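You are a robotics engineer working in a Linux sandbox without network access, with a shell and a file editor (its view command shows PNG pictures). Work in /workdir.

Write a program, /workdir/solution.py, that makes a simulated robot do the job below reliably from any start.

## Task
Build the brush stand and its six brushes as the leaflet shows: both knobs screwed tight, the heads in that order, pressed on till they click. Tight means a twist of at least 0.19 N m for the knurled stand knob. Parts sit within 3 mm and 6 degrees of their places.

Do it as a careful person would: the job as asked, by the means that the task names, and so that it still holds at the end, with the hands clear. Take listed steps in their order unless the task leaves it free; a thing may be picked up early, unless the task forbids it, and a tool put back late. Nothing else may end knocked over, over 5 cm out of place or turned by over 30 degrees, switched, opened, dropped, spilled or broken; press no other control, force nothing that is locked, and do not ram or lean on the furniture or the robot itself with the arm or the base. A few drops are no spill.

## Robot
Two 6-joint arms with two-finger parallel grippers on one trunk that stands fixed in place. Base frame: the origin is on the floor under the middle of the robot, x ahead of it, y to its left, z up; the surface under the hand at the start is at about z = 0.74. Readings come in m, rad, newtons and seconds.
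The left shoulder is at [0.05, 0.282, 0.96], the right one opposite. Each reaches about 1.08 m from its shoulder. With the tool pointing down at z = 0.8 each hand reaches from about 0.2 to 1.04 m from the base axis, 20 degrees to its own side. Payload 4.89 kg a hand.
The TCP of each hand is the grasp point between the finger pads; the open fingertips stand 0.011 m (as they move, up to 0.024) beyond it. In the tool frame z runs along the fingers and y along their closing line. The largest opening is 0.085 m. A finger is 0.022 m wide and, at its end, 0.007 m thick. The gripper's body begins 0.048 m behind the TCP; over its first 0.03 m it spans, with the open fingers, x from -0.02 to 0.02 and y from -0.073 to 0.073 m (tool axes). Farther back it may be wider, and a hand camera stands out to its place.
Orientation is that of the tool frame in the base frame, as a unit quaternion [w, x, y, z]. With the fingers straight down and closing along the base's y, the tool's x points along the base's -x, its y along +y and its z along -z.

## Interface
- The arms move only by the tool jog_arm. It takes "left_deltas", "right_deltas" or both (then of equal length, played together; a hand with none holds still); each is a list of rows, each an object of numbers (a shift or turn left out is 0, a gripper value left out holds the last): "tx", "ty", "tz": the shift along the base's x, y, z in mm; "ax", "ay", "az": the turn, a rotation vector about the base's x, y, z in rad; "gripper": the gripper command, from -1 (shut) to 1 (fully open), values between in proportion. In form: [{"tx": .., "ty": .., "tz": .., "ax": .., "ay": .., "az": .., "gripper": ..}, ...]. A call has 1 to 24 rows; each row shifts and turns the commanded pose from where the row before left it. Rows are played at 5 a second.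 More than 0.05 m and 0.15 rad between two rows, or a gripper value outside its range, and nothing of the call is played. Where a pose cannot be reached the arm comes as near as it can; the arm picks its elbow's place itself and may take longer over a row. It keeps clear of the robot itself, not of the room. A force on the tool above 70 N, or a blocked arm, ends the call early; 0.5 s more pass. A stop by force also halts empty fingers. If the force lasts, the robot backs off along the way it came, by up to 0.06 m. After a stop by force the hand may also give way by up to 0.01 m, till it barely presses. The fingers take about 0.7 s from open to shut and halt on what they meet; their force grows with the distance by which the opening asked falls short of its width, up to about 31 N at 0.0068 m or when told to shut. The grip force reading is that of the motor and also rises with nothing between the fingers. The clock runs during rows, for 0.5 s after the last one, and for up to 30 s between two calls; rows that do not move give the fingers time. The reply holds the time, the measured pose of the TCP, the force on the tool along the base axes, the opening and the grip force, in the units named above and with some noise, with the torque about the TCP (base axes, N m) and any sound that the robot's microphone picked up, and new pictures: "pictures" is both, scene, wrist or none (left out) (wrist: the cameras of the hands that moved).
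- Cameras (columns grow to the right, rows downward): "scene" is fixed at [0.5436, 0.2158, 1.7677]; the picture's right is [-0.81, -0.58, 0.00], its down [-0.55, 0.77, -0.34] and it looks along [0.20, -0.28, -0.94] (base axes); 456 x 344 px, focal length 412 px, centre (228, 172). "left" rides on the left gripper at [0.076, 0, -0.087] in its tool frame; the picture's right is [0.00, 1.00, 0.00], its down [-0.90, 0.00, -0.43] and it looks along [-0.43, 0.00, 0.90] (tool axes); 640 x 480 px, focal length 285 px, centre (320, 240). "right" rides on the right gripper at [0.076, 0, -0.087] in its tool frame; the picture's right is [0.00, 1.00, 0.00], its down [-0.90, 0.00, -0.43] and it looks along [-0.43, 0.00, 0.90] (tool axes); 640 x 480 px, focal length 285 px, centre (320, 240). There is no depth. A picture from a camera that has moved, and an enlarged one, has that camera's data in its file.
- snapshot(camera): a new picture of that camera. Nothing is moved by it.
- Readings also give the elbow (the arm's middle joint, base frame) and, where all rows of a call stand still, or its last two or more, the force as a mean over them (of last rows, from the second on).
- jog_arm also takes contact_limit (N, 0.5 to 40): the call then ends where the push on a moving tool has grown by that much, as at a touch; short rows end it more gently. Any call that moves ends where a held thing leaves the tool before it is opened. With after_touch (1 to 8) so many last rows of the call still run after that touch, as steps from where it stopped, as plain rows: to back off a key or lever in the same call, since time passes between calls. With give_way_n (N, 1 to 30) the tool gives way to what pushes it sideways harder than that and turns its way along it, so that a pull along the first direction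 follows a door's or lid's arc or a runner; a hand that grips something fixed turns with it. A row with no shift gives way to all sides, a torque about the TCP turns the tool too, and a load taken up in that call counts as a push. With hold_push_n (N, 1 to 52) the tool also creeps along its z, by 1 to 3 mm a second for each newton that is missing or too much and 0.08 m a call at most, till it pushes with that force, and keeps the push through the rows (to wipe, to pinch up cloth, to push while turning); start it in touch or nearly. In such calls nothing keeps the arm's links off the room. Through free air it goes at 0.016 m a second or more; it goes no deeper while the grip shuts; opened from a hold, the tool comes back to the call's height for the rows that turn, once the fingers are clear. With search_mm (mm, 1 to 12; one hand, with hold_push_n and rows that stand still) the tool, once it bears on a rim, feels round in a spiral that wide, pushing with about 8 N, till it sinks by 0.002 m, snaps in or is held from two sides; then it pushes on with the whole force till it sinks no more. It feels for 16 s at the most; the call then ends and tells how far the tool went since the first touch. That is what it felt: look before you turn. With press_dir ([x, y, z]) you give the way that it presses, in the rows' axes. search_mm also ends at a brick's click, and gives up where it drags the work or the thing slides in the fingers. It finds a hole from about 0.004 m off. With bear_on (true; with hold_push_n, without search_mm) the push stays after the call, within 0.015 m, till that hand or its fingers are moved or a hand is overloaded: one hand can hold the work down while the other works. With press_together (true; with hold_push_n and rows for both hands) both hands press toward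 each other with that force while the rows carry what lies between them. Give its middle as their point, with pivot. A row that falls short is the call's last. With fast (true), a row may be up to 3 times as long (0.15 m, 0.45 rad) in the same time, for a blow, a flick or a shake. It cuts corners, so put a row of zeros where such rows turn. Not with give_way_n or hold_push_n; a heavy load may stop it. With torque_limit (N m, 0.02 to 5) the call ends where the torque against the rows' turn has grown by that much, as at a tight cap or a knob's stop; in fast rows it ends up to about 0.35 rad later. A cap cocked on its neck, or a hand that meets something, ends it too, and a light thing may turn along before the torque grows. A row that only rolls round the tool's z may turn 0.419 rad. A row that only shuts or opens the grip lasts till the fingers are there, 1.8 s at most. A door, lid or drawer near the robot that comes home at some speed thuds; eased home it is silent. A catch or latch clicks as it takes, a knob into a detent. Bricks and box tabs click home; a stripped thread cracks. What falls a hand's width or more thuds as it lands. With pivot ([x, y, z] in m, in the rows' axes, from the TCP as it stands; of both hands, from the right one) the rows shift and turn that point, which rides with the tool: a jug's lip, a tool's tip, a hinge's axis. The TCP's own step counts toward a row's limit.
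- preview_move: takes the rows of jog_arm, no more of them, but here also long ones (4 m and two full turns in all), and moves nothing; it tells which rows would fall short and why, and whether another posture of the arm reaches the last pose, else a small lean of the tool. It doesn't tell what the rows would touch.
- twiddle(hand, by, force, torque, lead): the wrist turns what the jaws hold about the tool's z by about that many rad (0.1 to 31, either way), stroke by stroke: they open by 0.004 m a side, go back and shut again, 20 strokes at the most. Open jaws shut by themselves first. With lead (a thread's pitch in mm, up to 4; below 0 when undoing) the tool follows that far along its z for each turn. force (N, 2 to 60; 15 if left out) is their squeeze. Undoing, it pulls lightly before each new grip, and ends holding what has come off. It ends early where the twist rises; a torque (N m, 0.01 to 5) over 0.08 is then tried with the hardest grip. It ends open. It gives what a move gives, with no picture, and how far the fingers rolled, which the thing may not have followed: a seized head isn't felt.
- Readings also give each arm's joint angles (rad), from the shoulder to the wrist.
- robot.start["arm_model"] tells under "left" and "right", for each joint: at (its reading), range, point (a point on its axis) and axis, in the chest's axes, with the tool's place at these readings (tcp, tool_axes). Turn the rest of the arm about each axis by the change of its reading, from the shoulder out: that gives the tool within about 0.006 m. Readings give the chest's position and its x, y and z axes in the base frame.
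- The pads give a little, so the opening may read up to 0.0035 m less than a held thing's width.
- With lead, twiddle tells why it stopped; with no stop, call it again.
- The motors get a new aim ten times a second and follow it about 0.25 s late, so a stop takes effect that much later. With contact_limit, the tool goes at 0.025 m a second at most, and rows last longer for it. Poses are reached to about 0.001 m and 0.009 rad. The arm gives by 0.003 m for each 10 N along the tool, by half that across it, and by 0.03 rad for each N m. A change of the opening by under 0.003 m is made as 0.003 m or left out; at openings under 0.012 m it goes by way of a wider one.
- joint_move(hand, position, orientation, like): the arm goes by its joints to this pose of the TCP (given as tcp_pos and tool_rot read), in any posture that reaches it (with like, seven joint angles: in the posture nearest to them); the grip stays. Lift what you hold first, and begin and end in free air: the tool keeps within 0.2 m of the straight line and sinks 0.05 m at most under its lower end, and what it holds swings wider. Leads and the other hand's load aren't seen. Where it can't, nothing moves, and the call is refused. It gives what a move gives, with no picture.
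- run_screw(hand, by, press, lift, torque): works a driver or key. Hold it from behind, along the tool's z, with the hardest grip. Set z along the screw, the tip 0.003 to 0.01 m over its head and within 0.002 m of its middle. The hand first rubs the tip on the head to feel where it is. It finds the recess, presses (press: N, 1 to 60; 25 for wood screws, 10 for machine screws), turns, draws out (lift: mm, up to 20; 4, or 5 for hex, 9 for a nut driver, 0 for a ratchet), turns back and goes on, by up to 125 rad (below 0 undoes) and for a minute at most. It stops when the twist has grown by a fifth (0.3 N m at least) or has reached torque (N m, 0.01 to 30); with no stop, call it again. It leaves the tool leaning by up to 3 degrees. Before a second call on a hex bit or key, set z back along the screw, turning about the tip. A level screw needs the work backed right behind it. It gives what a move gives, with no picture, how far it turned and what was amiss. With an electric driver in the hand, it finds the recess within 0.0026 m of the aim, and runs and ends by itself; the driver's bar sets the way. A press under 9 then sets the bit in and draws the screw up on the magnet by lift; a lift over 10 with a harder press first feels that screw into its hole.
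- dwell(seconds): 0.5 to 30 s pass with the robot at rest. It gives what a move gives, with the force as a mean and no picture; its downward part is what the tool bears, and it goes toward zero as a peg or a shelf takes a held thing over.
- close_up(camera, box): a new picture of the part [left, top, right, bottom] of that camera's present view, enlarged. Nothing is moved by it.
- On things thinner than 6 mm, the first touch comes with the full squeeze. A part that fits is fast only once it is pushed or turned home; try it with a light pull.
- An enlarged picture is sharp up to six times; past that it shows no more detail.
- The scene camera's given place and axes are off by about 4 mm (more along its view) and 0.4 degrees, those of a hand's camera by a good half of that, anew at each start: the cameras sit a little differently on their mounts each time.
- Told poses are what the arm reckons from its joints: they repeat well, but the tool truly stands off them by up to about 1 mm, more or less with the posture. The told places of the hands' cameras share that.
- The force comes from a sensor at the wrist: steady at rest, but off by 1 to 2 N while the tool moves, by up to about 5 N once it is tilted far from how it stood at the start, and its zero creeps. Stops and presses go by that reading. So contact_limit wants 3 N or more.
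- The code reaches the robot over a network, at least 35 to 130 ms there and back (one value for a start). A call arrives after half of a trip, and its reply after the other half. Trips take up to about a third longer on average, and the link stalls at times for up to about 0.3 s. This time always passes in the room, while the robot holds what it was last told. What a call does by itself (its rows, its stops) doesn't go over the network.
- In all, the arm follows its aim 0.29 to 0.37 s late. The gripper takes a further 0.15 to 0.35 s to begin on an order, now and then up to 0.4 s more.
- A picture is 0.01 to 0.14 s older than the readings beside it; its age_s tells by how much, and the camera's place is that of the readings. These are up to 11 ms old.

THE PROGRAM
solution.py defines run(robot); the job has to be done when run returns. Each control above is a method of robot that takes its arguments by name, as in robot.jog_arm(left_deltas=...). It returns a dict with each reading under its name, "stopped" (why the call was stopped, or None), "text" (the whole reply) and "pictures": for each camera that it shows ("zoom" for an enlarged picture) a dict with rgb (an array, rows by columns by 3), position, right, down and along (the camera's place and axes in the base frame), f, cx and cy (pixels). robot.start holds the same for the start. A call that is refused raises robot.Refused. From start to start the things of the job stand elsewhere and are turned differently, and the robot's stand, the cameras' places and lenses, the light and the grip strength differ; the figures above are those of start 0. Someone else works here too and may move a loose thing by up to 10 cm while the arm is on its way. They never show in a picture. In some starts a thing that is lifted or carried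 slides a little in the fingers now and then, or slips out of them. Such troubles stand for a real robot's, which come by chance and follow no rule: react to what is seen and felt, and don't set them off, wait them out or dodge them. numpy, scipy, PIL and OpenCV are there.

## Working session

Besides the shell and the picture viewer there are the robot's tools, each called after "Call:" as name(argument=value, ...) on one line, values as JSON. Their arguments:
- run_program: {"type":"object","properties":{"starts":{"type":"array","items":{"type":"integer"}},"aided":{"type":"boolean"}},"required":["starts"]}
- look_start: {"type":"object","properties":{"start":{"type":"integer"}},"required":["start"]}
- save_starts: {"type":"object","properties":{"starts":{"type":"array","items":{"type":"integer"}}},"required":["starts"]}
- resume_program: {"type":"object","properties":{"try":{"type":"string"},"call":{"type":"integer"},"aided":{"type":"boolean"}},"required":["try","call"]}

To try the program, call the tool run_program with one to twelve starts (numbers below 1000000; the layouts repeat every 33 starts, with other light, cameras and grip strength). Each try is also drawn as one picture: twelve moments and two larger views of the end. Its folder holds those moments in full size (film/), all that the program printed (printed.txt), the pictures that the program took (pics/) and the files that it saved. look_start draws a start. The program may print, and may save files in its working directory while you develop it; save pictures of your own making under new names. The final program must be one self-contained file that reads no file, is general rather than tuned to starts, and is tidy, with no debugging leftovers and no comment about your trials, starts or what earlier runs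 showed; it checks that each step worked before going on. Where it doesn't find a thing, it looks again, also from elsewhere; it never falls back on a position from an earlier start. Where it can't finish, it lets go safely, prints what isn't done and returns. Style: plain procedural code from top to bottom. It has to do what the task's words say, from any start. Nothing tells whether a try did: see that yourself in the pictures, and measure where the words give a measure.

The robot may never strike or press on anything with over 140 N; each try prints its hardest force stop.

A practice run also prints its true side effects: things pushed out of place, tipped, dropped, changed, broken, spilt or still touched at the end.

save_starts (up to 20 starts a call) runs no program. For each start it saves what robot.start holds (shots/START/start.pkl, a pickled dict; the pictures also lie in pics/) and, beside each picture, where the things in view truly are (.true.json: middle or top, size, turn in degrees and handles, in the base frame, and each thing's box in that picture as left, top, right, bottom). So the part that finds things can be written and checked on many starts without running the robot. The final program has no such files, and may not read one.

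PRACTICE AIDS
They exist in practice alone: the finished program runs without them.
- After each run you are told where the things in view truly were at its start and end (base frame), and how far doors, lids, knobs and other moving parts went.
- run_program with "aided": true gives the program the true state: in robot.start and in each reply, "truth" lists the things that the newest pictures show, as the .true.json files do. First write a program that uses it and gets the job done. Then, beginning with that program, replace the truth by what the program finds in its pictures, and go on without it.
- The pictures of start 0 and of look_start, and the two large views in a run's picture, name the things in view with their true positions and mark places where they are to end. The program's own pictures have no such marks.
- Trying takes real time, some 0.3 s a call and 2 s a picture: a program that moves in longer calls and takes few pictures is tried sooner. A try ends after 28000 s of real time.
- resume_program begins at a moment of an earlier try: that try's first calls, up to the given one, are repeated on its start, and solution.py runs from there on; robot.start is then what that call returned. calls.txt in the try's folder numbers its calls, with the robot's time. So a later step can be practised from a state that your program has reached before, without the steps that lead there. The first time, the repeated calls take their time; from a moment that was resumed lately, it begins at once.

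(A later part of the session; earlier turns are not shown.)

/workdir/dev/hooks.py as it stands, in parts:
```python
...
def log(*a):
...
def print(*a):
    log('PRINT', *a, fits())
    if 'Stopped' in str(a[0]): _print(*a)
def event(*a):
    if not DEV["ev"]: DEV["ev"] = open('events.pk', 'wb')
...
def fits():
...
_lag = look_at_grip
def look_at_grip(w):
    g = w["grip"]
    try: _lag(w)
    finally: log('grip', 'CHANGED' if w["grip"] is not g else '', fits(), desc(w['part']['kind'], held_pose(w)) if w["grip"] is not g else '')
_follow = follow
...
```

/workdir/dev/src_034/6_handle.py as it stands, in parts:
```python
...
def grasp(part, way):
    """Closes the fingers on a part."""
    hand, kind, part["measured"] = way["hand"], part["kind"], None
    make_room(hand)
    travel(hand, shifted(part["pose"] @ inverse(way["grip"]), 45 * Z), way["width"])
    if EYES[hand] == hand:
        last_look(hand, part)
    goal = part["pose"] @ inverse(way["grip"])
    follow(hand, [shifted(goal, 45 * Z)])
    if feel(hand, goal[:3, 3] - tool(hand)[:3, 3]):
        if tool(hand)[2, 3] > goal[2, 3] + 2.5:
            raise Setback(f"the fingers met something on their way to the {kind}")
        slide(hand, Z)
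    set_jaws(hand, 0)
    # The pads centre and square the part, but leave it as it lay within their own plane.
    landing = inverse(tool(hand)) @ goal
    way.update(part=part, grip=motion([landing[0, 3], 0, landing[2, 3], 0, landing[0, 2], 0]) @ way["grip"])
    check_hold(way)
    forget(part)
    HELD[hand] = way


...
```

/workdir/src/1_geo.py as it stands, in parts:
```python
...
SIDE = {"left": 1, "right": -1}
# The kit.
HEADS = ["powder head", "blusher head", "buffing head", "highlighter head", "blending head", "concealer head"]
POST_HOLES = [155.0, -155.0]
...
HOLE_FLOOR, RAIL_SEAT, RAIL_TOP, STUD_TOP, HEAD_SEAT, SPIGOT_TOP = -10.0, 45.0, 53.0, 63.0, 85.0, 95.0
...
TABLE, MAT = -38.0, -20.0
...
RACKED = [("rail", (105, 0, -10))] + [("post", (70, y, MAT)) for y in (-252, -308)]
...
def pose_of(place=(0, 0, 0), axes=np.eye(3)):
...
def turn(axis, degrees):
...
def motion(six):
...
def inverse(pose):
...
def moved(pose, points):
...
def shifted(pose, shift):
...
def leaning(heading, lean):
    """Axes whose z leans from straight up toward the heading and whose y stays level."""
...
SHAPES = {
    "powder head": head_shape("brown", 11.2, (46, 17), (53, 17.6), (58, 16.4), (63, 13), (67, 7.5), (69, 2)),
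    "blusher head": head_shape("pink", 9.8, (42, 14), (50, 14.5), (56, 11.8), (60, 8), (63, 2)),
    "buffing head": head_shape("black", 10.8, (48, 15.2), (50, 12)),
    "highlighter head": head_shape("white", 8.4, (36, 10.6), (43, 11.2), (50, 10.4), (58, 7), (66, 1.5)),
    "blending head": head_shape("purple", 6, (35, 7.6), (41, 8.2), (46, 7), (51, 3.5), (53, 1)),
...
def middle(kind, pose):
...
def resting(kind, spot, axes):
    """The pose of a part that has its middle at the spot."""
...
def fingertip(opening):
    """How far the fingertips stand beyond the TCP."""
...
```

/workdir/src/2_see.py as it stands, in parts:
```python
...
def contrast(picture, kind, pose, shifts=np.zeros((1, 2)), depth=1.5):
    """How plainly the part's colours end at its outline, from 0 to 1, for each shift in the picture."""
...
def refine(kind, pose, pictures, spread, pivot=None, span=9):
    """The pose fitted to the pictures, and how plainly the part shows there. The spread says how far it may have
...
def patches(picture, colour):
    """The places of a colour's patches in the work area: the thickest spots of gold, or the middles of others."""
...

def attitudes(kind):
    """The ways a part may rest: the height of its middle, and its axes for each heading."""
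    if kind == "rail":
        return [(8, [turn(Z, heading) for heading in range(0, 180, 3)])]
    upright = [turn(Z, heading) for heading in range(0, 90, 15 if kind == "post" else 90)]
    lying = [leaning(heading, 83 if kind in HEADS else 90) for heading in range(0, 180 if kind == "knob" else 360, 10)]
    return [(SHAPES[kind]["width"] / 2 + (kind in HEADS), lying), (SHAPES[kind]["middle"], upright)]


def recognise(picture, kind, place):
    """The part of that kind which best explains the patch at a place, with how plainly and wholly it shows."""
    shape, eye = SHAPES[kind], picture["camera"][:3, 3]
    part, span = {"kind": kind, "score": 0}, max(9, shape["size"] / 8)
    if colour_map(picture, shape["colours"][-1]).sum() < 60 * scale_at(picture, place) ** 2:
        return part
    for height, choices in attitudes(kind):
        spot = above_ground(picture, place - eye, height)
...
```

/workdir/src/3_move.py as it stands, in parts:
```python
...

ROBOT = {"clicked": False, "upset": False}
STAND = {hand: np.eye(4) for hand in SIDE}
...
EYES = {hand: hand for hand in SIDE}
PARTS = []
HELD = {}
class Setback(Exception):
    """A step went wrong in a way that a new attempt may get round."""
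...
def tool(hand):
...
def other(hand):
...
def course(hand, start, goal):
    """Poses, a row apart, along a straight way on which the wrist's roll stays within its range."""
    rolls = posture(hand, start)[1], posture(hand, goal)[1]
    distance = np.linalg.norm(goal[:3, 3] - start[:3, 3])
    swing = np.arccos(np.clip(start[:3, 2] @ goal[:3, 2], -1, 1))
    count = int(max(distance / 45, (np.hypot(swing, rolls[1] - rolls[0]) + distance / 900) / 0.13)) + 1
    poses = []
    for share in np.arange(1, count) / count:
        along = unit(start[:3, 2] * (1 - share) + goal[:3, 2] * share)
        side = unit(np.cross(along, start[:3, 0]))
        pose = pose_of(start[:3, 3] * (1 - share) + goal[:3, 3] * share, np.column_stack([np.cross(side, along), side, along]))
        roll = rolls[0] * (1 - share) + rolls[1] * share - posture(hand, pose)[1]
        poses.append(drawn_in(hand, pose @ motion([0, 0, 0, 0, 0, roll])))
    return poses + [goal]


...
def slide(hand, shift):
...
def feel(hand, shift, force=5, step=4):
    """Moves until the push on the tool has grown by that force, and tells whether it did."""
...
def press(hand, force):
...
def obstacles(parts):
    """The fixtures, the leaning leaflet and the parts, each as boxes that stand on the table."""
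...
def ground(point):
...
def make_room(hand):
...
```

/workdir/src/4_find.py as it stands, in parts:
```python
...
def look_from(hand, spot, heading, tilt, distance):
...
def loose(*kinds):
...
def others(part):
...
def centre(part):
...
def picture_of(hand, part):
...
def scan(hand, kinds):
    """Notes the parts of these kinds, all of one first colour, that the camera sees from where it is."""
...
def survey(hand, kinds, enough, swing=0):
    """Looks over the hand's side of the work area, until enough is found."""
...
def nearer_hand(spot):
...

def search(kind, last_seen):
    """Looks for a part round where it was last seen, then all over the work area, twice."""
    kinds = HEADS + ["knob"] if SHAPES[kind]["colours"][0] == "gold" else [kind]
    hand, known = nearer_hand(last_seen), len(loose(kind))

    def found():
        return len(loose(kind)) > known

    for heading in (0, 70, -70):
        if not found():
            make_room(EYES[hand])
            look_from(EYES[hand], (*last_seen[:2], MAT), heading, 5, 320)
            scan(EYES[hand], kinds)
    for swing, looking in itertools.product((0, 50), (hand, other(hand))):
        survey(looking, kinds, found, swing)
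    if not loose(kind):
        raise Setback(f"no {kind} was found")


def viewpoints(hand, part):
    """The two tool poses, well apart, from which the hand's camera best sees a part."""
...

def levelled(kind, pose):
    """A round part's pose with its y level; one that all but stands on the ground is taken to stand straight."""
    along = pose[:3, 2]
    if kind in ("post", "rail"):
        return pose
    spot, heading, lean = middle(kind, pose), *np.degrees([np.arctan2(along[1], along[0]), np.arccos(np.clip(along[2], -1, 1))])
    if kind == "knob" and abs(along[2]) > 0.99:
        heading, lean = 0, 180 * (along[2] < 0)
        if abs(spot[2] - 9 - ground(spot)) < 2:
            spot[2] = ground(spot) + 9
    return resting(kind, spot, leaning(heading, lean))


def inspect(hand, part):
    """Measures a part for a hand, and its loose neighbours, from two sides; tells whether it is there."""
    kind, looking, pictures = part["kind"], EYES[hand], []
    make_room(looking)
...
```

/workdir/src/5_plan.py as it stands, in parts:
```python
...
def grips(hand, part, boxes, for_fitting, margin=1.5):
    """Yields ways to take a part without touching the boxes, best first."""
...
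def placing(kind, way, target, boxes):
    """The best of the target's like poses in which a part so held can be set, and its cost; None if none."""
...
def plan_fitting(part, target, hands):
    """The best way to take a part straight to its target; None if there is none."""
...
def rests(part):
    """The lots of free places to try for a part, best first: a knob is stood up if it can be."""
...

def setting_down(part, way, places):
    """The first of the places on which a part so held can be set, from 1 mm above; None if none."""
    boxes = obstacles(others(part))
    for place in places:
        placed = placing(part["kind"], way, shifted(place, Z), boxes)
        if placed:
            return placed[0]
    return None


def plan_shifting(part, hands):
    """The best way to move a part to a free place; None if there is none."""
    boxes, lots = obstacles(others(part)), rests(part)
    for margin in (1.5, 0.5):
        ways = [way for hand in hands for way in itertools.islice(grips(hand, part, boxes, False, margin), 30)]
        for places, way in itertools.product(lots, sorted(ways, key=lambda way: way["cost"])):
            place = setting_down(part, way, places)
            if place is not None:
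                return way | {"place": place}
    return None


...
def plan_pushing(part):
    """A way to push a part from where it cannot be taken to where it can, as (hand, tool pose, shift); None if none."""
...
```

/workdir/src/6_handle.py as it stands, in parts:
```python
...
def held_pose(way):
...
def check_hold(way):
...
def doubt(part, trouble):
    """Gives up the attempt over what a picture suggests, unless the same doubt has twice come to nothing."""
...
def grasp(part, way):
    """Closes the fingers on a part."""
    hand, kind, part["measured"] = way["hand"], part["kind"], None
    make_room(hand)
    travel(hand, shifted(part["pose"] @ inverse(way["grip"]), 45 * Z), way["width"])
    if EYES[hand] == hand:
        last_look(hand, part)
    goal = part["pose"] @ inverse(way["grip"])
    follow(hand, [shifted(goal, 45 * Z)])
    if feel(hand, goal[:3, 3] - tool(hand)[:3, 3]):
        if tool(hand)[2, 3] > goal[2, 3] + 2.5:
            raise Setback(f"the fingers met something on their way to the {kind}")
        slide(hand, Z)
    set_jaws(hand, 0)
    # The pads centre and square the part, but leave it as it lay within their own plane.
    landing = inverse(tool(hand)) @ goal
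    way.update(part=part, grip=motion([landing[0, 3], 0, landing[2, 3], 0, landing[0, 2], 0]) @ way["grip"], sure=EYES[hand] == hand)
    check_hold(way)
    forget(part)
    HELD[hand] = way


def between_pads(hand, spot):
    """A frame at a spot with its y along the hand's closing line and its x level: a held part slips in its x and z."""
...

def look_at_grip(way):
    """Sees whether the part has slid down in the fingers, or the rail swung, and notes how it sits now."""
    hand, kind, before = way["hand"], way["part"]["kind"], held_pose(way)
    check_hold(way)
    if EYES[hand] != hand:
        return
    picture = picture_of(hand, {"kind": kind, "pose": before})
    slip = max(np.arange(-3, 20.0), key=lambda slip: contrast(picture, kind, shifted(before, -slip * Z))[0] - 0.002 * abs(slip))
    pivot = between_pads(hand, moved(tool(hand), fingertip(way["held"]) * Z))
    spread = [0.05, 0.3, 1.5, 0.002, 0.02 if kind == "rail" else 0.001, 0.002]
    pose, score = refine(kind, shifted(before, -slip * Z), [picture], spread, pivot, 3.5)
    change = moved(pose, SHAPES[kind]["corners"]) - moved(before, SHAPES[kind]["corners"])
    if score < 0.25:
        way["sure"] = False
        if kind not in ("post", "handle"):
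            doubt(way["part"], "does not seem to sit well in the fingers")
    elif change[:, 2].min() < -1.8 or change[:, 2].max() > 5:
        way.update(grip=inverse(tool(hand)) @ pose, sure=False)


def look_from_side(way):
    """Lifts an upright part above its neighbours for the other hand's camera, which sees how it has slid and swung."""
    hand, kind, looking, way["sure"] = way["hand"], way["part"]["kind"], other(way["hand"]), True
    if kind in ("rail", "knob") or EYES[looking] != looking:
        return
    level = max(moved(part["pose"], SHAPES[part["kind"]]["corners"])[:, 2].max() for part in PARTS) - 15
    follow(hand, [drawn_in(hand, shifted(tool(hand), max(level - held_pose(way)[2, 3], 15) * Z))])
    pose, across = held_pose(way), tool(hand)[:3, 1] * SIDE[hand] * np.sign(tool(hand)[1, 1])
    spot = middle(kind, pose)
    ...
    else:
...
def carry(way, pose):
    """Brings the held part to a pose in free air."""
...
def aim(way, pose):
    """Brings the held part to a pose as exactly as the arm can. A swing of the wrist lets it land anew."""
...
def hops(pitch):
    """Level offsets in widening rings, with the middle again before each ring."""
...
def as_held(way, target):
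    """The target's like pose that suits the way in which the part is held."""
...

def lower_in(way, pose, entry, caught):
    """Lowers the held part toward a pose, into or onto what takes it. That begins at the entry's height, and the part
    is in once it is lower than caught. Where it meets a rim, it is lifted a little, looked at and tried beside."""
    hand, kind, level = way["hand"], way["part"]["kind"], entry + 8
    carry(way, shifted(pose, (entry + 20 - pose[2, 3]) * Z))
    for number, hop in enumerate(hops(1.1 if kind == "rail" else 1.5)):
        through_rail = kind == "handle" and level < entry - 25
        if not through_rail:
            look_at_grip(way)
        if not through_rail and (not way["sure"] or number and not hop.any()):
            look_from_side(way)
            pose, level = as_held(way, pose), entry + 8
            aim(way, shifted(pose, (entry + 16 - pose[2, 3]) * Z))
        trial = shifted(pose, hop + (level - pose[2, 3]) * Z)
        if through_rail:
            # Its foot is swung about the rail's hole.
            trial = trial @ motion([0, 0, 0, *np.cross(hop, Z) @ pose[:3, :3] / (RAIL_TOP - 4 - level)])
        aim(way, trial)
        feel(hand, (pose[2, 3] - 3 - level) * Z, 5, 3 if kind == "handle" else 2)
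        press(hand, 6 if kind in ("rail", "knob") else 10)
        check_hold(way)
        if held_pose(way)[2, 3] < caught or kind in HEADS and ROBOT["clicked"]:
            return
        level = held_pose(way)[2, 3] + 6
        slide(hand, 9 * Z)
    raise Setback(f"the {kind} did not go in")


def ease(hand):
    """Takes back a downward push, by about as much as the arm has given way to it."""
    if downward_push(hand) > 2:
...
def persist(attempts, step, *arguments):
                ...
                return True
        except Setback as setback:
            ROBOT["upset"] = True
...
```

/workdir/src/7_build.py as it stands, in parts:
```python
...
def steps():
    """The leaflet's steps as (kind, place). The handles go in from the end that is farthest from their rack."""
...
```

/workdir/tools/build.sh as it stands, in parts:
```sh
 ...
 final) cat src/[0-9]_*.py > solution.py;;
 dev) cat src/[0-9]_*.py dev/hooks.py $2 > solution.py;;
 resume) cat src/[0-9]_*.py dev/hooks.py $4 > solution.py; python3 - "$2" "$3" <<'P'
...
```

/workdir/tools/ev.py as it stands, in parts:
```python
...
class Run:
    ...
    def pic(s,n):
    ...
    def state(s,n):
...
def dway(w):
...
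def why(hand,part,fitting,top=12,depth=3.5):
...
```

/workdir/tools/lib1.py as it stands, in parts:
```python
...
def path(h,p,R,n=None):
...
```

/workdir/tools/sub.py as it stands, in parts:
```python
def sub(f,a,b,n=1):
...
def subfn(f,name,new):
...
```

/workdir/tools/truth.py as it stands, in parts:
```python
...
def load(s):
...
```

```bash
cd /workdir && awk '$1>=819 && $1<=870' runs/040_start36/log.txt | cut -c1-170 | head -24; grep calibrate runs/040_start36/log.txt; python3 - <<'P'
exec(open('/workdir/tools/ev.py').read().split("if __name__")[0])
r=Run('040_start36'); print(r.state(790))
p=loose('concealer head')[0]; p['pose']=resting('concealer head',np.array([-177.4,134.2,-12.1])+14*X,leaning(0,94))
for h in SIDE: print(h); why(h,p,True,4)
T=pose_of((0,-110,85))
for h in SIDE:
    for w in itertools.islice(grips(h,p,obstacles(others(p)),True),3): print(dway(w), placing(p['kind'],w,T,obstacles(others(p))) is not None)
P
```

```text
 819   1767  inspect -> left concealer head True 0.92 [-178.8  134.5  -11.8] h1 l94.1 
 819   1767  plan_fitting -> ['left'] None 
 819   1767  plan_fitting -> ['right'] None 
 819   1767  get_at concealer head
 819   1767   plan_shifting -> concealer head ['left', 'right'] left cost0.1 tcp[-20.6  -0.    8.6] tilt80 held15.8 w30 
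 819   1767   plan_shifting -> concealer head ['left'] left cost0.1 tcp[-20.6  -0.    8.6] tilt80 held15.8 w30 
 824   1779   grasp -> 0.85[0.1 0.  0. ]0.0 open15.6 tool[-168.6  134.9    8.3] z[-24.6  -0.2 -96.9] y[ -1.1 100.    0.1] 
 826   1781   grip  0.68[ 0.  -0.2  0.5]0.0 
 830   1789   set_down -> concealer head [-174.6  100.1  -12.5] h-45 l84.9 for [-174.9  100.2  -11.3] h-45 l85.0 
 830   1789 fit -> False cpu5.9
 830   1789 fit concealer head y-110 ======
 834   1795  inspect -> left concealer head True 0.93 [-174.4   99.3  -10.9] h-44 l95.1 
 834   1795  plan_fitting -> ['left'] left cost1.0 tcp[-19.9  -0.    9.5] tilt72 held15.8 w30 
 838   1802   inspect -> left handle True 0.92 [   0.6 -110.2  -10.7] h161 l0.3 
 838   1802  sighted -> [   0.1 -110.1   85. ] h0 l0.0 
 843   1812  grasp -> 0.85[-0.1  0.1 -0. ]0.4 open15.6 tool[-166.2   91.8    7.5] z[-28.1  27.2 -92.1] y[70.1 71.3 -0.4] 
 845   1814  grip  0.65[-0.3 -0.3 -0.2]0.0 
 848   1822  grip  0.58[ 0.  -0.7  0.7]0.0 
 852   1829  side concealer head ['0.92', '0.93'] [-0.6  0.4 -0.4] swing0.6
 857   1837  press -> [  -0.2 -110.6   94.7] h165 l0.7 F[ 0.8  3.2 10.8] open15.6 
 859   1838  grip  0.54[ 0.  -0.9  1.2]0.1 
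 863   1846  side concealer head ['0.93', '0.93'] [ 0.4  0.1 -0.9] swing-0.1
 867   1853  press -> [   0.4 -110.    88.7] h161 l0.8 F[1.  2.8 9.9] open15.6 
 870   1856    HEARD heard: snap
  21     27  calibrate -> left True [816.   -0.3 778.7] -1.3 [ 1.2  0.8 -1.5] [197.4 193.  179.6] 
  68     80  calibrate -> right True [815.7  -0.8 778. ] 1.5 [ 0.7  1.  -2.4] [159.6 160.7 151.7] 
(784, 'concealer head', np.float64(-110.0))
left
reach152 room3.4 z[-0.21  0.   -0.98] y[0. 1. 0.] at[ 0.  0. -1.] held16 pt[-11.    11.    24.24] box[-30.   0. 171. 370.   0. -20.]
reach156 room3.2 z[-0.21  0.   -0.98] y[0. 1. 0.] at[0. 0. 3.] held16 pt[-11.    11.    24.24] box[-30.   0. 171. 370.   0. -20.]
reach160 room2.9 z[-0.21  0.   -0.98] y[0. 1. 0.] at[0. 0. 7.] held16 pt[-11.    11.    24.24] box[-30.   0. 171. 370.   0. -20.]
reach163 room2.6 z[-0.21  0.   -0.98] y[0. 1. 0.] at[ 0.  0. 11.] held16 pt[-11.    11.    24.24] box[-30.   0. 171. 370.   0. -20.]
right
reach75 room3.4 z[-0.21  0.   -0.98] y[0. 1. 0.] at[ 0.  0. -1.] held16 pt[-11.    11.    24.24] box[-30.   0. 171. 370.   0. -20.]
reach72 room3.2 z[-0.21  0.   -0.98] y[0. 1. 0.] at[0. 0. 3.] held16 pt[-11.    11.    24.24] box[-30.   0. 171. 370.   0. -20.]
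reach69 room2.9 z[-0.21  0.   -0.98] y[0. 1. 0.] at[0. 0. 7.] held16 pt[-11.    11.    24.24] box[-30.   0. 171. 370.   0. -20.]
reach67 room2.6 z[-0.21  0.   -0.98] y[0. 1. 0.] at[ 0.  0. 11.] held16 pt[-11.    11.    24.24] box[-30.   0. 171. 370.   0. -20.]
left cost0.1 tcp[-19.76   0.     9.78] tilt82 held15.8 w30  False
left cost0.5 tcp[-19.76   0.     5.78] tilt82 held15.8 w30  False
left cost0.8 tcp[-19.92   0.     9.47] tilt72 held15.8 w30  True
right cost0.1 tcp[-19.76   0.     9.78] tilt82 held15.8 w30  False
right cost0.5 tcp[-19.76   0.     5.78] tilt82 held15.8 w30  False
right cost0.9 tcp[-19.92   0.     9.47] tilt72 held15.8 w30  True
```

```bash
cd /workdir && grep -n "fit post" runs/040_start41/log.txt; sed -n '/fit post y-155/,/fit rail/p' runs/040_start41/log.txt | cut -c1-170 | head -40; cat dev/mc.py
```

```text
18:  99    136 fit post y155 ======
28: 127    184 fit post y-155 ======
 127    184 fit post y-155 ======
 131    191  inspect -> right post True 0.90 [  70.  -307.7  -19.7] h-47 l0.3 
 131    191  plan_fitting -> ['right'] right cost0.2 tcp[-6.  0. 43.] tilt45 held16.0 w30 
 136    199  grasp -> 0.89[1.4 0.1 0. ]0.0 open15.9 tool[  64.8 -307.9   22.4] z[ 70.4   1.5 -71. ] y[ -1.3 100.    0.8] 
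 138    200  grip  0.99[ 0.  -0.6  0. ]0.2 
 140    202  grip  0.96[ 0.  -0.5 -0. ]0.1 
 144    212  side post ['0.79', '0.79'] [-2.4 -0.4 -0.2] swing1.9
 150    220  press -> [  -0.9 -155.    -0.1] h-173 l0.3 F[-2.5 -2.4  9. ] open15.9 
 152    221  grip  0.91[ 0.  -0.1  0.9]0.1 
 156    230  side post ['0.73', '0.74'] [-0.  -0.3 -0. ] swing0.3
 162    240  press -> [  -0.1 -155.     1. ] h-112 l0.5 F[ 0.5 -2.3 10.4] open15.9 
 164    240  grip  0.96[-0.3  0.  -1. ]0.2 
 168    246  press -> [   1.1 -155.3    1.2] h6 l0.3 F[-3.1 -2.9  9.4] open15.9 
 170    247  grip  0.95[-0.3  0.  -1. ]0.1 
 173    252  press -> [   1.1 -153.3    1.1] h-112 l0.5 F[-0.4 -1.9 11.7] open15.9 
 175    253  grip  0.94[-0.6  0.  -0.9]0.1 
 179    258  press -> [  -0.1 -154.5    1.3] h-107 l0.5 F[ 5.5 -2.3  8.6] open15.9 
 181    260  grip  0.96[-0.3  0.  -1.2]0.1 
 184    264  press -> [  -1.2 -155.2    1.9] h23 l0.1 F[ 1.2 -2.   9.2] open15.9 
 186    265  grip  0.94[ 0.1  0.  -0.9]0.1 
 189    270  press -> [   0.  -156.6   -8.1] h-105 l0.1 F[ 1.4 -3.6 11.3] open15.9 
 196    282  inspect -> right post True 0.84 [  -0.6 -154.5   -9.5] h-29 l0.3 
 196    282 fit -> True 
 196    282 fit rail y0 ======
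exec(open('/workdir/tools/ev.py').read().split("if __name__")[0])
import time
rng=np.random.default_rng(int(sys.argv[1])); out=[]
def settle(kind):
    while True:
        xy=np.array([rng.uniform(-250,185),rng.uniform(-450,450)]); g=ground(np.append(xy,0))
        up=kind=='knob' and rng.random()<0.7
        rmax=SHAPES[kind]['corners'][:,0].max()
        if up: pose=resting(kind,np.append(xy,g+9),leaning(0,180*(rng.random()<0.15)))
        elif kind=='knob': pose=resting(kind,np.append(xy,g+12.75),leaning(rng.uniform(0,360),90))
        else:
            lean=90-np.degrees(np.arctan((rmax-7.9)/48)) if kind in HEADS else 90
            pose=resting(kind,np.append(xy,g+(7.9+14*np.cos(np.radians(lean)) if kind in HEADS else rmax)),leaning(rng.uniform(0,360) if kind!='post' else rng.uniform(0,360),lean))
        m,r=beads(kind); walls=obstacles(PARTS); walls=walls[walls[:,5]>g+2]
        for k in range(30):
            P=moved(pose,m); D=distances(P,walls)-r[:,None]; i,j=np.unravel_index(D.argmin(),D.shape)
            if D.min()>-0.2: break
            e=0.01; grad=np.array([distances(P[i:i+1]+e*a,walls[j:j+1])[0,0]-distances(P[i:i+1],walls[j:j+1])[0,0] for a in (X,Y)])
            if np.linalg.norm(grad)<1e-6: break
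            pose=shifted(pose,np.append(unit(grad),0)*min(-D.min(),3))
        if D.min()>-0.2 and all(ground(p)==g for p in P[[0,-1]]) and P[:,0].min()>-250: return pose,D.min()
for k in range(int(sys.argv[2])):
    y0=rng.uniform(-100,100)
    for h in SIDE: STAND[h]=pose_of((816,y0,778))
    built=rng.random()<0.4; kind=rng.choice(HEADS+['knob','knob']+['post','handle']*(1 if rng.random()<.5 else 0))
    if built and kind in HEADS: PARTS[:]=[{'kind':a,'pose':p,'built':True,'score':1} for a,p in steps()[:11+HEADS.index(kind)]]
    else: built=False; PARTS[:]=[{'kind':a,'pose':pose_of(p),'built':False,'score':1} for a,p in RACKED]
    pose,gap=settle(kind); part={'kind':kind,'pose':pose,'built':False,'score':1}; PARTS.append(part); t=time.process_time()
    target=[p for a,p in steps() if a==kind][0]
    res='fit' if plan_fitting(part,target,SIDE) else 'shift' if plan_shifting(part,SIDE) else 'push' if plan_pushing(part) else 'NONE'
    print(res,kind[:4],'built' if built else '',round(y0),centre(part).round(),pose[:3,2].round(2),f'gap{gap:.0f} {time.process_time()-t:.0f}s',flush=True)
    out.append((res,y0,list(PARTS))); pickle.dump(out,open(f'/workdir/dev/mc{sys.argv[1]}.pk','wb'))
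```

```bash
cd /workdir && cp -r src dev/src_040 && cat tools/sub.py && python3 - <<'P'
import sys; sys.path.insert(0,'/workdir/tools')
from sub import *
subfn('src/2_see.py','attitudes','''def attitudes(kind):
    """The ways a part may rest: the height of its middle, and its axes for each heading. Once a search has failed,
    it may also be propped up on something."""
    if kind == "rail":
        return [(8, [turn(Z, heading) for heading in range(0, 180, 3)])]
    shape, headings = SHAPES[kind], range(0, 180 if kind == "knob" else 360, 10)
    height = shape["width"] / 2 + (kind in HEADS)
    ways = [(height, [leaning(heading, 83 if kind in HEADS else 90) for heading in headings]),
            (shape["middle"], [turn(Z, heading) for heading in range(0, 90, 15 if kind == "post" else 90)])]
    if kind == "buffing head":
        ways.append((shape["size"] - shape["middle"], [turn(Y, 180)]))
    if ROBOT["vain searches"]:
        ways += [(height + rise, [leaning(heading, lean) for heading in headings])
                 for rise, lean in ((3, 65), (6, 40), (14, 112), (20, 135), (RAIL_TOP, 90))]
    return ways
''')
sub('src/3_move.py','ROBOT = {"clicked": False, "upset": False}','ROBOT = {"clicked": False, "upset": False, "vain searches": 0}')
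sub('src/3_move.py','''    """Poses, a row apart, along a straight way on which the wrist's roll stays within its range."""''','''    """Poses, a row apart, along a straight way on which the wrist's roll stays within its range. A loaded hand goes slower."""''')
sub('src/3_move.py','count = int(max(distance / 45,','count = int(max(distance / (26 if hand in HELD else 45),')
subfn('src/4_find.py','search','''def search(kind, last_seen):
    """Looks for a part round where it was last seen, then all over the work area, twice. After a search in vain, the
    next one looks from other sides."""
    kinds = HEADS + ["knob"] if SHAPES[kind]["colours"][0] == "gold" else [kind]
    hand, known, swing = nearer_hand(last_seen), len(loose(kind)), -35 * ROBOT["vain searches"]

    def found():
        return len(loose(kind)) > known or ROBOT["vain searches"] > 2

    for heading in (0, 70, -70):
        if not found():
            make_room(EYES[hand])
            look_from(EYES[hand], (*last_seen[:2], MAT), heading + swing, 5, 320)
            scan(EYES[hand], kinds)
    for more, looking in itertools.product((0, 50), (hand, other(hand))):
        survey(looking, kinds, found, swing + more)
    ROBOT["vain searches"] = 0 if loose(kind) else ROBOT["vain searches"] + 1
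    if not loose(kind):
        raise Setback(f"no {kind} was found")
''')
subfn('src/4_find.py','levelled','''def levelled(kind, pose):
    """A round part's pose with its y level. One that all but stands on the ground is taken to stand straight, and a
    ferrule that seems a little sunk into the ground to lie on it."""
    along = pose[:3, 2]
    if kind in ("post", "rail"):
        return pose
    spot, heading, lean = middle(kind, pose), *np.degrees([np.arctan2(along[1], along[0]), np.arccos(np.clip(along[2], -1, 1))])
    sunk = ground(spot) - moved(pose, SHAPES[kind]["pieces"][0][1])[:, 2].min()
    if kind == "knob" and abs(along[2]) > 0.99:
        heading, lean = 0, 180 * (along[2] < 0)
        if abs(spot[2] - 9 - ground(spot)) < 2:
            spot[2] = ground(spot) + 9
    elif kind != "handle" and 0 < sunk < 2.5:
        spot[2] += sunk
    return resting(kind, spot, leaning(heading, lean))
''')
sub('src/6_handle.py',' @ way["grip"], sure=EYES[hand] == hand)',' @ way["grip"])')
subfn('src/6_handle.py','look_at_grip','''def look_at_grip(way):
    """Sees whether the part has slid down in the fingers, or the rail swung, and notes how it sits now. Tells whether
    it seems to sit as before."""
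    hand, kind, before = way["hand"], way["part"]["kind"], held_pose(way)
    check_hold(way)
    if EYES[hand] != hand:
        return True
    picture = picture_of(hand, {"kind": kind, "pose": before})
    slip = max(np.arange(-3, 20.0), key=lambda slip: contrast(picture, kind, shifted(before, -slip * Z))[0] - 0.002 * abs(slip))
    pivot = between_pads(hand, moved(tool(hand), fingertip(way["held"]) * Z))
    spread = [0.05, 0.3, 1.5, 0.002, 0.02 if kind == "rail" else 0.001, 0.002]
    pose, score = refine(kind, shifted(before, -slip * Z), [picture], spread, pivot, 3.5)
    rise = (moved(pose, SHAPES[kind]["corners"]) - moved(before, SHAPES[kind]["corners"]))[:, 2]
    changed = rise.min() < -1.8 or rise.max() > 5
    if score < 0.25 and kind not in ("post", "handle"):
        doubt(way["part"], "does not seem to sit well in the fingers")
    if score >= 0.25 and changed:
        way["grip"] = inverse(tool(hand)) @ pose
    return score >= 0.25 and not changed
''')
sub('src/6_handle.py','''    hand, kind, looking, way["sure"] = way["hand"], way["part"]["kind"], other(way["hand"]), True
    if kind in ("rail", "knob") or EYES[looking] != looking:
        return
''','''    hand, kind, looking = way["hand"], way["part"]["kind"], other(way["hand"])
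''')
subfn('src/6_handle.py','lower_in','''def lower_in(way, pose, entry, caught):
    """Lowers the held part toward a pose, into or onto what takes it. That begins at the entry's height, and the part
    is in once it is lower than caught. Where it meets a rim, it is lifted a little, looked at and tried beside."""
    hand, kind, level, rim = way["hand"], way["part"]["kind"], entry + 8, entry
    seen_from_side = kind not in ("rail", "knob") and EYES[other(hand)] != hand
    carry(way, shifted(pose, (entry + 20 - pose[2, 3]) * Z))
    for hop in hops(1.1 if kind == "rail" else 1.5):
        through_rail = kind == "handle" and level < entry - 25
        if not through_rail and (not look_at_grip(way) or not hop.any()) and seen_from_side:
            look_from_side(way)
            pose, level = as_held(way, pose), entry + 8
            aim(way, shifted(pose, (entry + 16 - pose[2, 3]) * Z))
        trial = shifted(pose, hop + (level - pose[2, 3]) * Z)
        if through_rail:
            # Its foot is swung about the rail's hole.
            trial = trial @ motion([0, 0, 0, *np.cross(hop, Z) @ pose[:3, :3] / (RAIL_TOP - 4 - level)])
        aim(way, trial)
        feel(hand, (pose[2, 3] - 3 - level) * Z, 5, 3 if kind == "handle" else 2)
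        press(hand, 6 if kind in ("rail", "knob") else 10)
        check_hold(way)
        reached = held_pose(way)[2, 3]
        if reached < caught + rim - entry or kind in HEADS and ROBOT["clicked"]:
            return
        if kind == "knob":
            # It sinks so little that a slide in the fingers would hide that, so the rim is taken as it is felt.
            rim = max(rim, reached)
        level = reached + 6
        slide(hand, 9 * Z)
    raise Setback(f"the {kind} did not go in")
''')
sub('src/6_handle.py','        except Setback as setback:','        except (Setback, ValueError, cv2.error) as setback:')
sub('dev/hooks.py','''    try: _lag(w)
''','''    try: return _lag(w)
''')
sub('dev/hooks.py',"    log('PRINT', *a, fits())","    log('PRINT', *a, fits())\n    import sys\n    if sys.exc_info()[0] not in (None, Setback): log('EXC', traceback.format_exc())")
P
grep -n '"sure"' src/*.py; tools/build.sh dev; python3 - <<'P'
exec(open('/workdir/tools/ev.py').read().split("if __name__")[0])
import time
r=Run('040_start46'); print(r.state(670)); PARTS[:]=[p for p in PARTS if p['kind']!='buffing head']
for n in (670,675,679):
    p=r.pic(n)
    for pl in patches(p,'gold'):
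        t=time.process_time(); out=[recognise(p,k,pl) for k in HEADS+['knob']]; print(n,pl.round(),[(o['kind'][:4],round(o['score'],2)) for o in out if o['score']>.2], [ (o['pose'][:3,3],o['pose'][:3,2]) for o in out if o['score']>.5],round(time.process_time()-t,1))
part=max(out,key=lambda o:o['score']); part['built']=False; part['pose']=levelled(part['kind'],part['pose']); PARTS.append(part)
print(dway(plan_fitting(part,pose_of((0,22,85)),SIDE))); w=plan_shifting(part,SIDE); print(dway(w)); print((part['pose']@inverse(w['grip'])).round(2), (w['place']@inverse(w['grip'])).round(2))
P
```

```text
def sub(f,a,b,n=1):
    f='/workdir/'+f; s=open(f).read(); assert s.count(a)>=1,(f,a); assert n==0 or s.count(a)==1,('many',f,a); open(f,'w').write(s.replace(a,b))
def subfn(f,name,new):
    import re
    f='/workdir/'+f; s=open(f).read(); m=re.search(r'^def '+name+r'\(.*?(?=^\n\n|\Z)',s,re.S|re.M); assert m,name
    open(f,'w').write(s[:m.start()]+new.strip('\n')+'\n'+s[m.end():])
(667, 'buffing head', np.float64(22.0))
670 [-109. -129.  -11.] [('buff', np.float64(0.63)), ('high', np.float64(0.24)), ('knob', np.float64(0.64))] [(array([-109.87, -128.32,   30.17]), array([-0.02,  0.  , -1.  ])), (array([-107.12, -137.89,   -7.3 ]), array([-0.,  1.,  0.]))] 0.4
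675 [-104. -128.  -11.] [('buff', np.float64(0.67)), ('high', np.float64(0.2)), ('knob', np.float64(0.54))] [(array([-109.65, -128.26,   30.15]), array([-0.02,  0.  , -1.  ])), (array([-101.25, -137.39,   -7.21]), array([-0.01,  1.  , -0.  ]))] 0.4
675 [ -85. -129.  -11.] [('buff', np.float64(0.67)), ('knob', np.float64(0.54))] [(array([-109.65, -128.26,   30.14]), array([-0.02,  0.  , -1.  ])), (array([-101.21, -137.54,   -7.26]), array([-0.03,  1.  , -0.  ]))] 0.3
679 [-104. -128.  -11.] [('buff', np.float64(0.68)), ('high', np.float64(0.23)), ('knob', np.float64(0.53))] [(array([-109.63, -128.19,   30.14]), array([-0.02,  0.  , -1.  ])), (array([-101.58, -137.06,   -7.3 ]), array([0.02, 1.  , 0.  ]))] 0.4
679 [ -85. -128.  -11.] [('buff', np.float64(0.68)), ('high', np.float64(0.23)), ('knob', np.float64(0.53))] [(array([-109.63, -128.19,   30.14]), array([-0.02,  0.  , -1.  ])), (array([-101.66, -137.  ,   -7.33]), array([0.02, 1.  , 0.  ]))] 0.3
None
NoneTraceback (most recent call last):
  File "<stdin>", line 9, in <module>
TypeError: 'NoneType' object is not subscriptable
```

```bash
cd /workdir && cat > /tmp/a.py <<'P'
exec(open('/workdir/tools/ev.py').read().split("if __name__")[0])
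import time
r=Run('040_start46'); print(r.state(670)); PARTS[:]=[p for p in PARTS if p['kind']!='buffing head']
part={'kind':'buffing head','pose':pose_of((-109.7,-128.3,30.1),leaning(0,180)),'built':False,'score':.7}; PARTS.append(part)
boxes=obstacles(others(part))
for h in SIDE:
    why(h,part,False,3)
    G=list(itertools.islice(grips(h,part,boxes,False),30)); print(h,len(G),[dway(g) for g in G[:3]])
print([len(l) for l in rests(part)], [p[:3,3].round() for p in rests(part)[0]])
w=plan_shifting(part,SIDE); print(dway(w))
if w: print((part['pose']@inverse(w['grip'])).round(2), (w['place']@inverse(w['grip'])).round(2))
P
python3 /tmp/a.py
```

```text
(667, 'buffing head', np.float64(22.0))
reach159 room34.7 z[ 0.81 -0.14 -0.57] y[ 0.17  0.98 -0.  ] at[0. 0. 0.] held16 pt[11.   19.67 12.9 ] box[-123.  -103.5    0.     0.     4.5   -9. ]
reach158 room38.7 z[ 0.81 -0.14 -0.57] y[ 0.17  0.98 -0.  ] at[ 0.  0. -4.] held16 pt[11.   19.67 12.9 ] box[-123.  -103.5    0.     0.     4.5   -9. ]
reach162 room31.2 z[ 0.14 -0.81 -0.57] y[0.98 0.17 0.  ] at[ 0.  0. -4.] held16 pt[ 98. -28. -79.] box[-30.   0. 171. 370.   0. -20.]
left 30 ['left cost1.6 tcp[13.46 -0.   -4.43] tilt125 held16.6 w31 ', 'left cost1.6 tcp[13.26  2.34 -4.43] tilt125 held16.6 w31 ', 'left cost1.6 tcp[13.26 -2.34 -4.43] tilt125 held16.6 w31 ']
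reach184 room39.2 z[-0.28  0.77 -0.57] y[0.94 0.34 0.  ] at[0. 0. 0.] held16 pt[-11.    11.    24.24] box[-30.   0. 171. 370.   0. -20.]
reach183 room43.2 z[-0.28  0.77 -0.57] y[0.94 0.34 0.  ] at[ 0.  0. -4.] held16 pt[-11.    11.    24.24] box[-30.   0. 171. 370.   0. -20.]
reach185 room34.2 z[-0.28  0.77 -0.57] y[0.94 0.34 0.  ] at[0. 0. 5.] held17 pt[-11.    11.5   24.19] box[-30.   0. 171. 370.   0. -20.]
right 30 ['right cost1.7 tcp[13.26  2.34 -4.43] tilt125 held16.6 w31 ', 'right cost1.7 tcp[12.65  4.6  -4.43] tilt125 held16.6 w31 ', 'right cost1.7 tcp[11.66  6.73 -4.43] tilt125 held16.6 w31 ']
[12] [array([-165., -149.,  -12.]), array([-165., -121.,  -12.]), array([-165., -134.,  -12.]), array([-165., -106.,  -12.]), array([-165., -164.,  -12.]), array([-165., -136.,  -12.]), array([-165., -119.,  -12.]), array([-165.,  -91.,  -12.]), array([-165., -179.,  -12.]), array([-165., -151.,  -12.]), array([-175., -100.,  -12.]), array([-165., -104.,  -12.])]
None
```

```bash
cd /workdir && python3 - <<'P'
import sys; sys.path.insert(0,'/workdir/tools')
from sub import *
subfn('src/5_plan.py','setting_down','''def setting_down(part, way, places, above=1):
    """The first of the places on which a part so held can be set, from so many mm above; None if none."""
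    boxes = obstacles(others(part))
    for place in places:
        placed = placing(part["kind"], way, shifted(place, above * Z), boxes)
        if placed:
            return placed[0]
    return None
''')
sub('src/5_plan.py','    for margin in (1.5, 0.5):','    for margin, above in ((1.5, 1), (0.5, 1), (0.5, 6)):')
sub('src/5_plan.py','place = setting_down(part, way, places)','place = setting_down(part, way, places, above)')
P
python3 /tmp/a.py | tail -10; grep -n NONE dev/mc1.txt
```

```text
reach159 room34.7 z[ 0.81 -0.14 -0.57] y[ 0.17  0.98 -0.  ] at[0. 0. 0.] held16 pt[11.   19.67 12.9 ] box[-123.  -103.5    0.     0.     4.5   -9. ]
reach158 room38.7 z[ 0.81 -0.14 -0.57] y[ 0.17  0.98 -0.  ] at[ 0.  0. -4.] held16 pt[11.   19.67 12.9 ] box[-123.  -103.5    0.     0.     4.5   -9. ]
reach162 room31.2 z[ 0.14 -0.81 -0.57] y[0.98 0.17 0.  ] at[ 0.  0. -4.] held16 pt[ 98. -28. -79.] box[-30.   0. 171. 370.   0. -20.]
left 30 ['left cost1.6 tcp[13.46 -0.   -4.43] tilt125 held16.6 w31 ', 'left cost1.6 tcp[13.26  2.34 -4.43] tilt125 held16.6 w31 ', 'left cost1.6 tcp[13.26 -2.34 -4.43] tilt125 held16.6 w31 ']
reach184 room39.2 z[-0.28  0.77 -0.57] y[0.94 0.34 0.  ] at[0. 0. 0.] held16 pt[-11.    11.    24.24] box[-30.   0. 171. 370.   0. -20.]
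reach183 room43.2 z[-0.28  0.77 -0.57] y[0.94 0.34 0.  ] at[ 0.  0. -4.] held16 pt[-11.    11.    24.24] box[-30.   0. 171. 370.   0. -20.]
reach185 room34.2 z[-0.28  0.77 -0.57] y[0.94 0.34 0.  ] at[0. 0. 5.] held17 pt[-11.    11.5   24.19] box[-30.   0. 171. 370.   0. -20.]
right 30 ['right cost1.7 tcp[13.26  2.34 -4.43] tilt125 held16.6 w31 ', 'right cost1.7 tcp[12.65  4.6  -4.43] tilt125 held16.6 w31 ', 'right cost1.7 tcp[11.66  6.73 -4.43] tilt125 held16.6 w31 ']
[12] [array([-165., -149.,  -12.]), array([-165., -121.,  -12.]), array([-165., -134.,  -12.]), array([-165., -106.,  -12.]), array([-165., -164.,  -12.]), array([-165., -136.,  -12.]), array([-165., -119.,  -12.]), array([-165.,  -91.,  -12.]), array([-165., -179.,  -12.]), array([-165., -151.,  -12.]), array([-175., -100.,  -12.]), array([-165., -104.,  -12.])]
None
34:NONE conc built 67 [-26. 116.   8.] [-0.  1.  0.] gap-0 15s
46:NONE buff  97 [ 75. -20.  -8.] [-0.14  0.98  0.15] gap-0 5s
55:NONE post  11 [ 61. -87. -12.] [-0.24  0.97  0.  ] gap1 1s
141:NONE buff built -64 [34. 46. 12.] [-0.06 -0.99  0.15] gap-0 12s
146:NONE conc  -94 [152. -17. -30.] [-0.29 -0.96  0.  ] gap-0 3s
189:NONE hand  -7 [ 136. -163.  -13.] [-0.02 -1.    0.  ] gap6 1s
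191:NONE blus built 2 [64. 21. -8.] [ 0.55 -0.83  0.14] gap1 15s
211:NONE knob  0 [ 67. 277. -11.] [0. 0. 1.] gap-0 7s
300:NONE knob  14 [69. 31. -7.] [ 0.68 -0.73  0.  ] gap-0 2s
368:NONE knob  -68 [-50. 277. -11.] [0. 0. 1.] gap-0 8s
390:NONE blen built 8 [ 69.  98. -12.] [0.19 0.98 0.01] gap0 14s
397:NONE hand  0 [ 69.   7. -13.] [ 0.26 -0.97  0.  ] gap-0 3s
436:NONE post  37 [  1. 339. -12.] [1.   0.06 0.  ] gap2 2s
481:NONE high built -32 [ 94. 291. -10.] [0.82 0.57 0.07] gap-0 4s
```

```bash
cd /workdir && sed -i 's/((1.5, 1), (0.5, 1), (0.5, 6))/((1.5, 1), (0.5, 1), (0.5, 9))/' src/5_plan.py && python3 /tmp/a.py | tail -9; cat > /tmp/b.py <<'P'
exec(open('/workdir/tools/ev.py').read().split("if __name__")[0])
import time
out=pickle.load(open('/workdir/dev/mc1.pk','rb'))
for i,(res,y0,P) in enumerate(out):
    if res!='NONE': continue
    for h in SIDE: STAND[h]=pose_of((816,y0,778))
    part=P[-1]; kind=part['kind']; line=[]
    built=P[0]['built']
    for stage in ([None] if built else [None,3,11]):
        if stage: 
            rest=[{'kind':a,'pose':pose_of(p),'built':False,'score':1} for a,p in RACKED if a=='handle' and stage==3]
            PARTS[:]=[{'kind':a,'pose':p,'built':True,'score':1} for a,p in steps()[:stage]]+rest+[part]
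        else: PARTS[:]=P
        target=[p for a,p in steps() if a==kind][0]
        line.append('fit' if plan_fitting(part,target,SIDE) else 'shift' if plan_shifting(part,SIDE) else 'push' if plan_pushing(part) else 'NONE')
    print(i,kind[:4],built,round(y0),centre(part).round(),part['pose'][:3,2].round(2),line,flush=True)
P
python3 /tmp/b.py
```

```text
[12] [array([-165., -149.,  -12.]), array([-165., -121.,  -12.]), array([-165., -134.,  -12.]), array([-165., -106.,  -12.]), array([-165., -164.,  -12.]), array([-165., -136.,  -12.]), array([-165., -119.,  -12.]), array([-165.,  -91.,  -12.]), array([-165., -179.,  -12.]), array([-165., -151.,  -12.]), array([-175., -100.,  -12.]), array([-165., -104.,  -12.])]
left cost1.6 tcp[13.46 -0.   -4.43] tilt125 held16.6 w31 [-165.   -121.41   -3.32]
[[  -0.57   -0.      0.82 -123.16]
 [  -0.      1.      0.   -128.3 ]
 [  -0.82   -0.     -0.57   34.53]
 [   0.      0.      0.      1.  ]] [[   0.     -1.     -0.   -165.  ]
 [  -0.77   -0.     -0.64 -115.83]
 [   0.64    0.     -0.77    9.7 ]
 [   0.      0.      0.      1.  ]]
33 conc True 67 [-26. 116.   8.] [-0.  1.  0.] ['NONE']
45 buff False 97 [ 75. -20.  -8.] [-0.14  0.98  0.15] ['NONE', 'shift', 'shift']
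54 post False 11 [ 61. -87. -12.] [-0.24  0.97  0.  ] ['NONE', 'NONE', 'NONE']
140 buff True -64 [34. 46. 12.] [-0.06 -0.99  0.15] ['NONE']
145 conc False -94 [152. -17. -30.] [-0.29 -0.96  0.  ] ['NONE', 'NONE', 'NONE']
188 hand False -7 [ 136. -163.  -13.] [-0.02 -1.    0.  ] ['NONE', 'fit', 'fit']
190 blus True 2 [64. 21. -8.] [ 0.55 -0.83  0.14] ['NONE']
210 knob False 0 [ 67. 277. -11.] [0. 0. 1.] ['NONE', 'NONE', 'shift']
299 knob False 14 [69. 31. -7.] [ 0.68 -0.73  0.  ] ['NONE', 'NONE', 'NONE']
367 knob False -68 [-50. 277. -11.] [0. 0. 1.] ['NONE', 'NONE', 'shift']
389 blen True 8 [ 69.  98. -12.] [0.19 0.98 0.01] ['NONE']
396 hand False 0 [ 69.   7. -13.] [ 0.26 -0.97  0.  ] ['NONE', 'NONE', 'NONE']
435 post False 37 [  1. 339. -12.] [1.   0.06 0.  ] ['NONE', 'NONE', 'push']
480 high True -32 [ 94. 291. -10.] [0.82 0.57 0.07] ['NONE']
```

```bash
cd /workdir && tools/build.sh resume 040_start46 667
```

```text
resume at 667 buffing head 22.0
```

Call:
resume_program(try="040_start46", call=667)

```text
start 46: the program ran to its end; ended at 2044 s after 205 calls; force stops 0; side effects: none; picture: runs/041_start46/film.png
truly, at the start (base frame, m): brush rail middle [0.921, 0.0, 0.772], turned -90.0 degrees; square stand post middle [0.886, -0.252, 0.794], turned -90.0 degrees; square stand post middle [0.886, -0.308, 0.794], turned -90.0 degrees; brush handle middle [0.766, 0.31, 0.81], turned -90.0 degrees; brush handle middle [0.766, 0.25, 0.81], turned -90.0 degrees; brush handle middle [0.826, 0.31, 0.81], turned -90.0 degrees; brush handle middle [0.826, 0.25, 0.81], turned -90.0 degrees; brush handle middle [0.886, 0.31, 0.81], turned -90.0 degrees; brush handle middle [0.886, 0.25, 0.81], turned -90.0 degrees; knurled stand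 knob middle [0.828, -0.289, 0.767], turned 16.0 degrees; knurled stand knob middle [0.86, -0.384, 0.753], turned 179.0 degrees; powder brush head middle [0.732, -0.057, 0.772], turned 23.0 degrees; blusher brush head middle [0.745, 0.001, 0.77], turned -94.0 degrees; buffing brush head middle [0.683, -0.128, 0.769], turned 44.0 degrees; highlighter brush head middle [0.675, 0.299, 0.769], turned 163.0 degrees; blending brush head middle [0.604, 0.103, 0.748], turned -169.0 degrees
truly, at the end (base frame, m): brush rail middle [0.816, 0.0, 0.827], turned -90.0 degrees; square stand post middle [0.816, -0.155, 0.804], turned -92.0 degrees; brush handle middle [0.816, -0.066, 0.821], turned -109.0 degrees; brush handle middle [0.816, -0.11, 0.82], turned -104.0 degrees; brush handle middle [0.816, 0.022, 0.82], turned -99.0 degrees; brush handle middle [0.816, -0.022, 0.82], turned -93.0 degrees; brush handle middle [0.816, 0.11, 0.82], turned -77.0 degrees; brush handle middle [0.816, 0.066, 0.82], turned -77.0 degrees; knurled stand knob middle [0.816, -0.155, 0.84], turned 3.0 degrees; knurled stand knob middle [0.816, 0.155, 0.84], turned 154.0 degrees; powder brush head middle [0.816, 0.11, 0.898], turned 144.0 degrees; blusher brush head middle [0.816, 0.066, 0.895], turned -165.0 degrees; buffing brush head middle [0.816, 0.022, 0.889], turned -168.0 degrees; highlighter brush head middle [0.816, -0.022, 0.897], turned -173.0 degrees; blending brush head middle [0.816, -0.066, 0.89], turned -120.0 degrees; concealer brush head middle [0.875, -0.114, 0.765], turned -36.0 degrees
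Stopped. Not done: concealer head
```

```bash
cd /workdir; grep -v " grip " runs/041_start46/log.txt | cut -c1-170 | sed -n '1,12p'; echo ...; sed -n '/fit concealer/,$p' runs/041_start46/log.txt | grep -v " grip " | cut -c1-170 | head -40; grep -h "part conc" runs/040_start46/log.txt
```

```text
 668   1551 fit buffing head y22 ======
 673   1561  inspect -> right buffing head False 0.08 [-109.4 -136.2  145.4] h161 l82.1 
 673   1561  search buffing head [-122.5 -131.7  147.3]
 689   1564  search -> ['[-109.3 -128.4   30.1] h177 l178.7'] cpu6.1
 689   1564 PRINT Setback: the buffing head was not where it had been 
 689   1564 recover 
 689   1564 fit buffing head y22 ======
 689   1564  plan_fitting -> ['left', 'right'] None 
 693   1577  inspect -> right buffing head True 0.83 [-109.8 -128.3   30.6] h-18 l179.7 
 693   1577  plan_fitting -> ['right'] None 
 693   1577  plan_fitting -> ['left'] None 
 693   1577  get_at buffing head
...
 855   1920 fit concealer head y-110 ======
 855   1920  plan_fitting -> ['left', 'right'] None 
 861   1936  inspect -> right concealer head True 0.95 [ 65.5 -92.8 -10.7] h-106 l95.0 
 861   1936  plan_fitting -> ['right'] None 
 861   1936  plan_fitting -> ['left'] None 
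 861   1936  get_at concealer head
 861   1936   plan_shifting -> concealer head ['left', 'right'] right cost5.9 tcp[-18.4  -3.   22.5] tilt90 held45.0 w59 cpu13.6
 861   1936   plan_shifting -> concealer head ['right'] right cost5.9 tcp[-18.4  -3.   22.5] tilt90 held45.0 w59 cpu7.3
 863   1962 PRINT Setback: the concealer head seems to have moved 0.51[0.2 0.2 0. ]0.2
 863   1962 recover 
 865   1967 fit concealer head y-110 ======
 865   1967  plan_fitting -> ['left', 'right'] None 
 869   1976  inspect -> right concealer head True 0.95 [ 65.8 -92.6 -10.9] h-107 l94.3 
 869   1976  plan_fitting -> ['right'] None 
 869   1976  plan_fitting -> ['left'] None 
 869   1976  get_at concealer head
 869   1976   plan_shifting -> concealer head ['left', 'right'] None cpu19.1
 869   1976   plan_shifting -> concealer head ['right'] None cpu9.8
 869   1976   plan_shifting -> concealer head ['left'] None cpu9.9
 869   1976   plan_pushing -> concealer head None 
 869   1976 PRINT Setback: the concealer head cannot be got at 
 869   1976 recover 
 871   2010 fit concealer head y-110 ======
 871   2010  plan_fitting -> ['left', 'right'] None 
 871   2010  plan_fitting -> ['right'] None 
 871   2010  plan_fitting -> ['left'] None 
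 871   2010  get_at concealer head
 871   2010   plan_shifting -> concealer head ['left', 'right'] None cpu18.4
 871   2010   plan_shifting -> concealer head ['right'] None cpu10.0
 871   2010   plan_shifting -> concealer head ['left'] None cpu8.0
 871   2010   plan_pushing -> concealer head None 
 871   2010 PRINT Setback: the concealer head cannot be got at 
 871   2010 recover 
 871   2010 fit concealer head y-110 ======
 871   2010  plan_fitting -> ['left', 'right'] None 
 871   2010  plan_fitting -> ['right'] None 
 871   2010  plan_fitting -> ['left'] None 
 871   2010  get_at concealer head
 871   2010   plan_shifting -> concealer head ['left', 'right'] None cpu19.1
 871   2010   plan_shifting -> concealer head ['right'] None cpu10.3
  99    110   part concealer head 0.86 [ 65.7 -92.1 -10.5] h-106 l92.8
```

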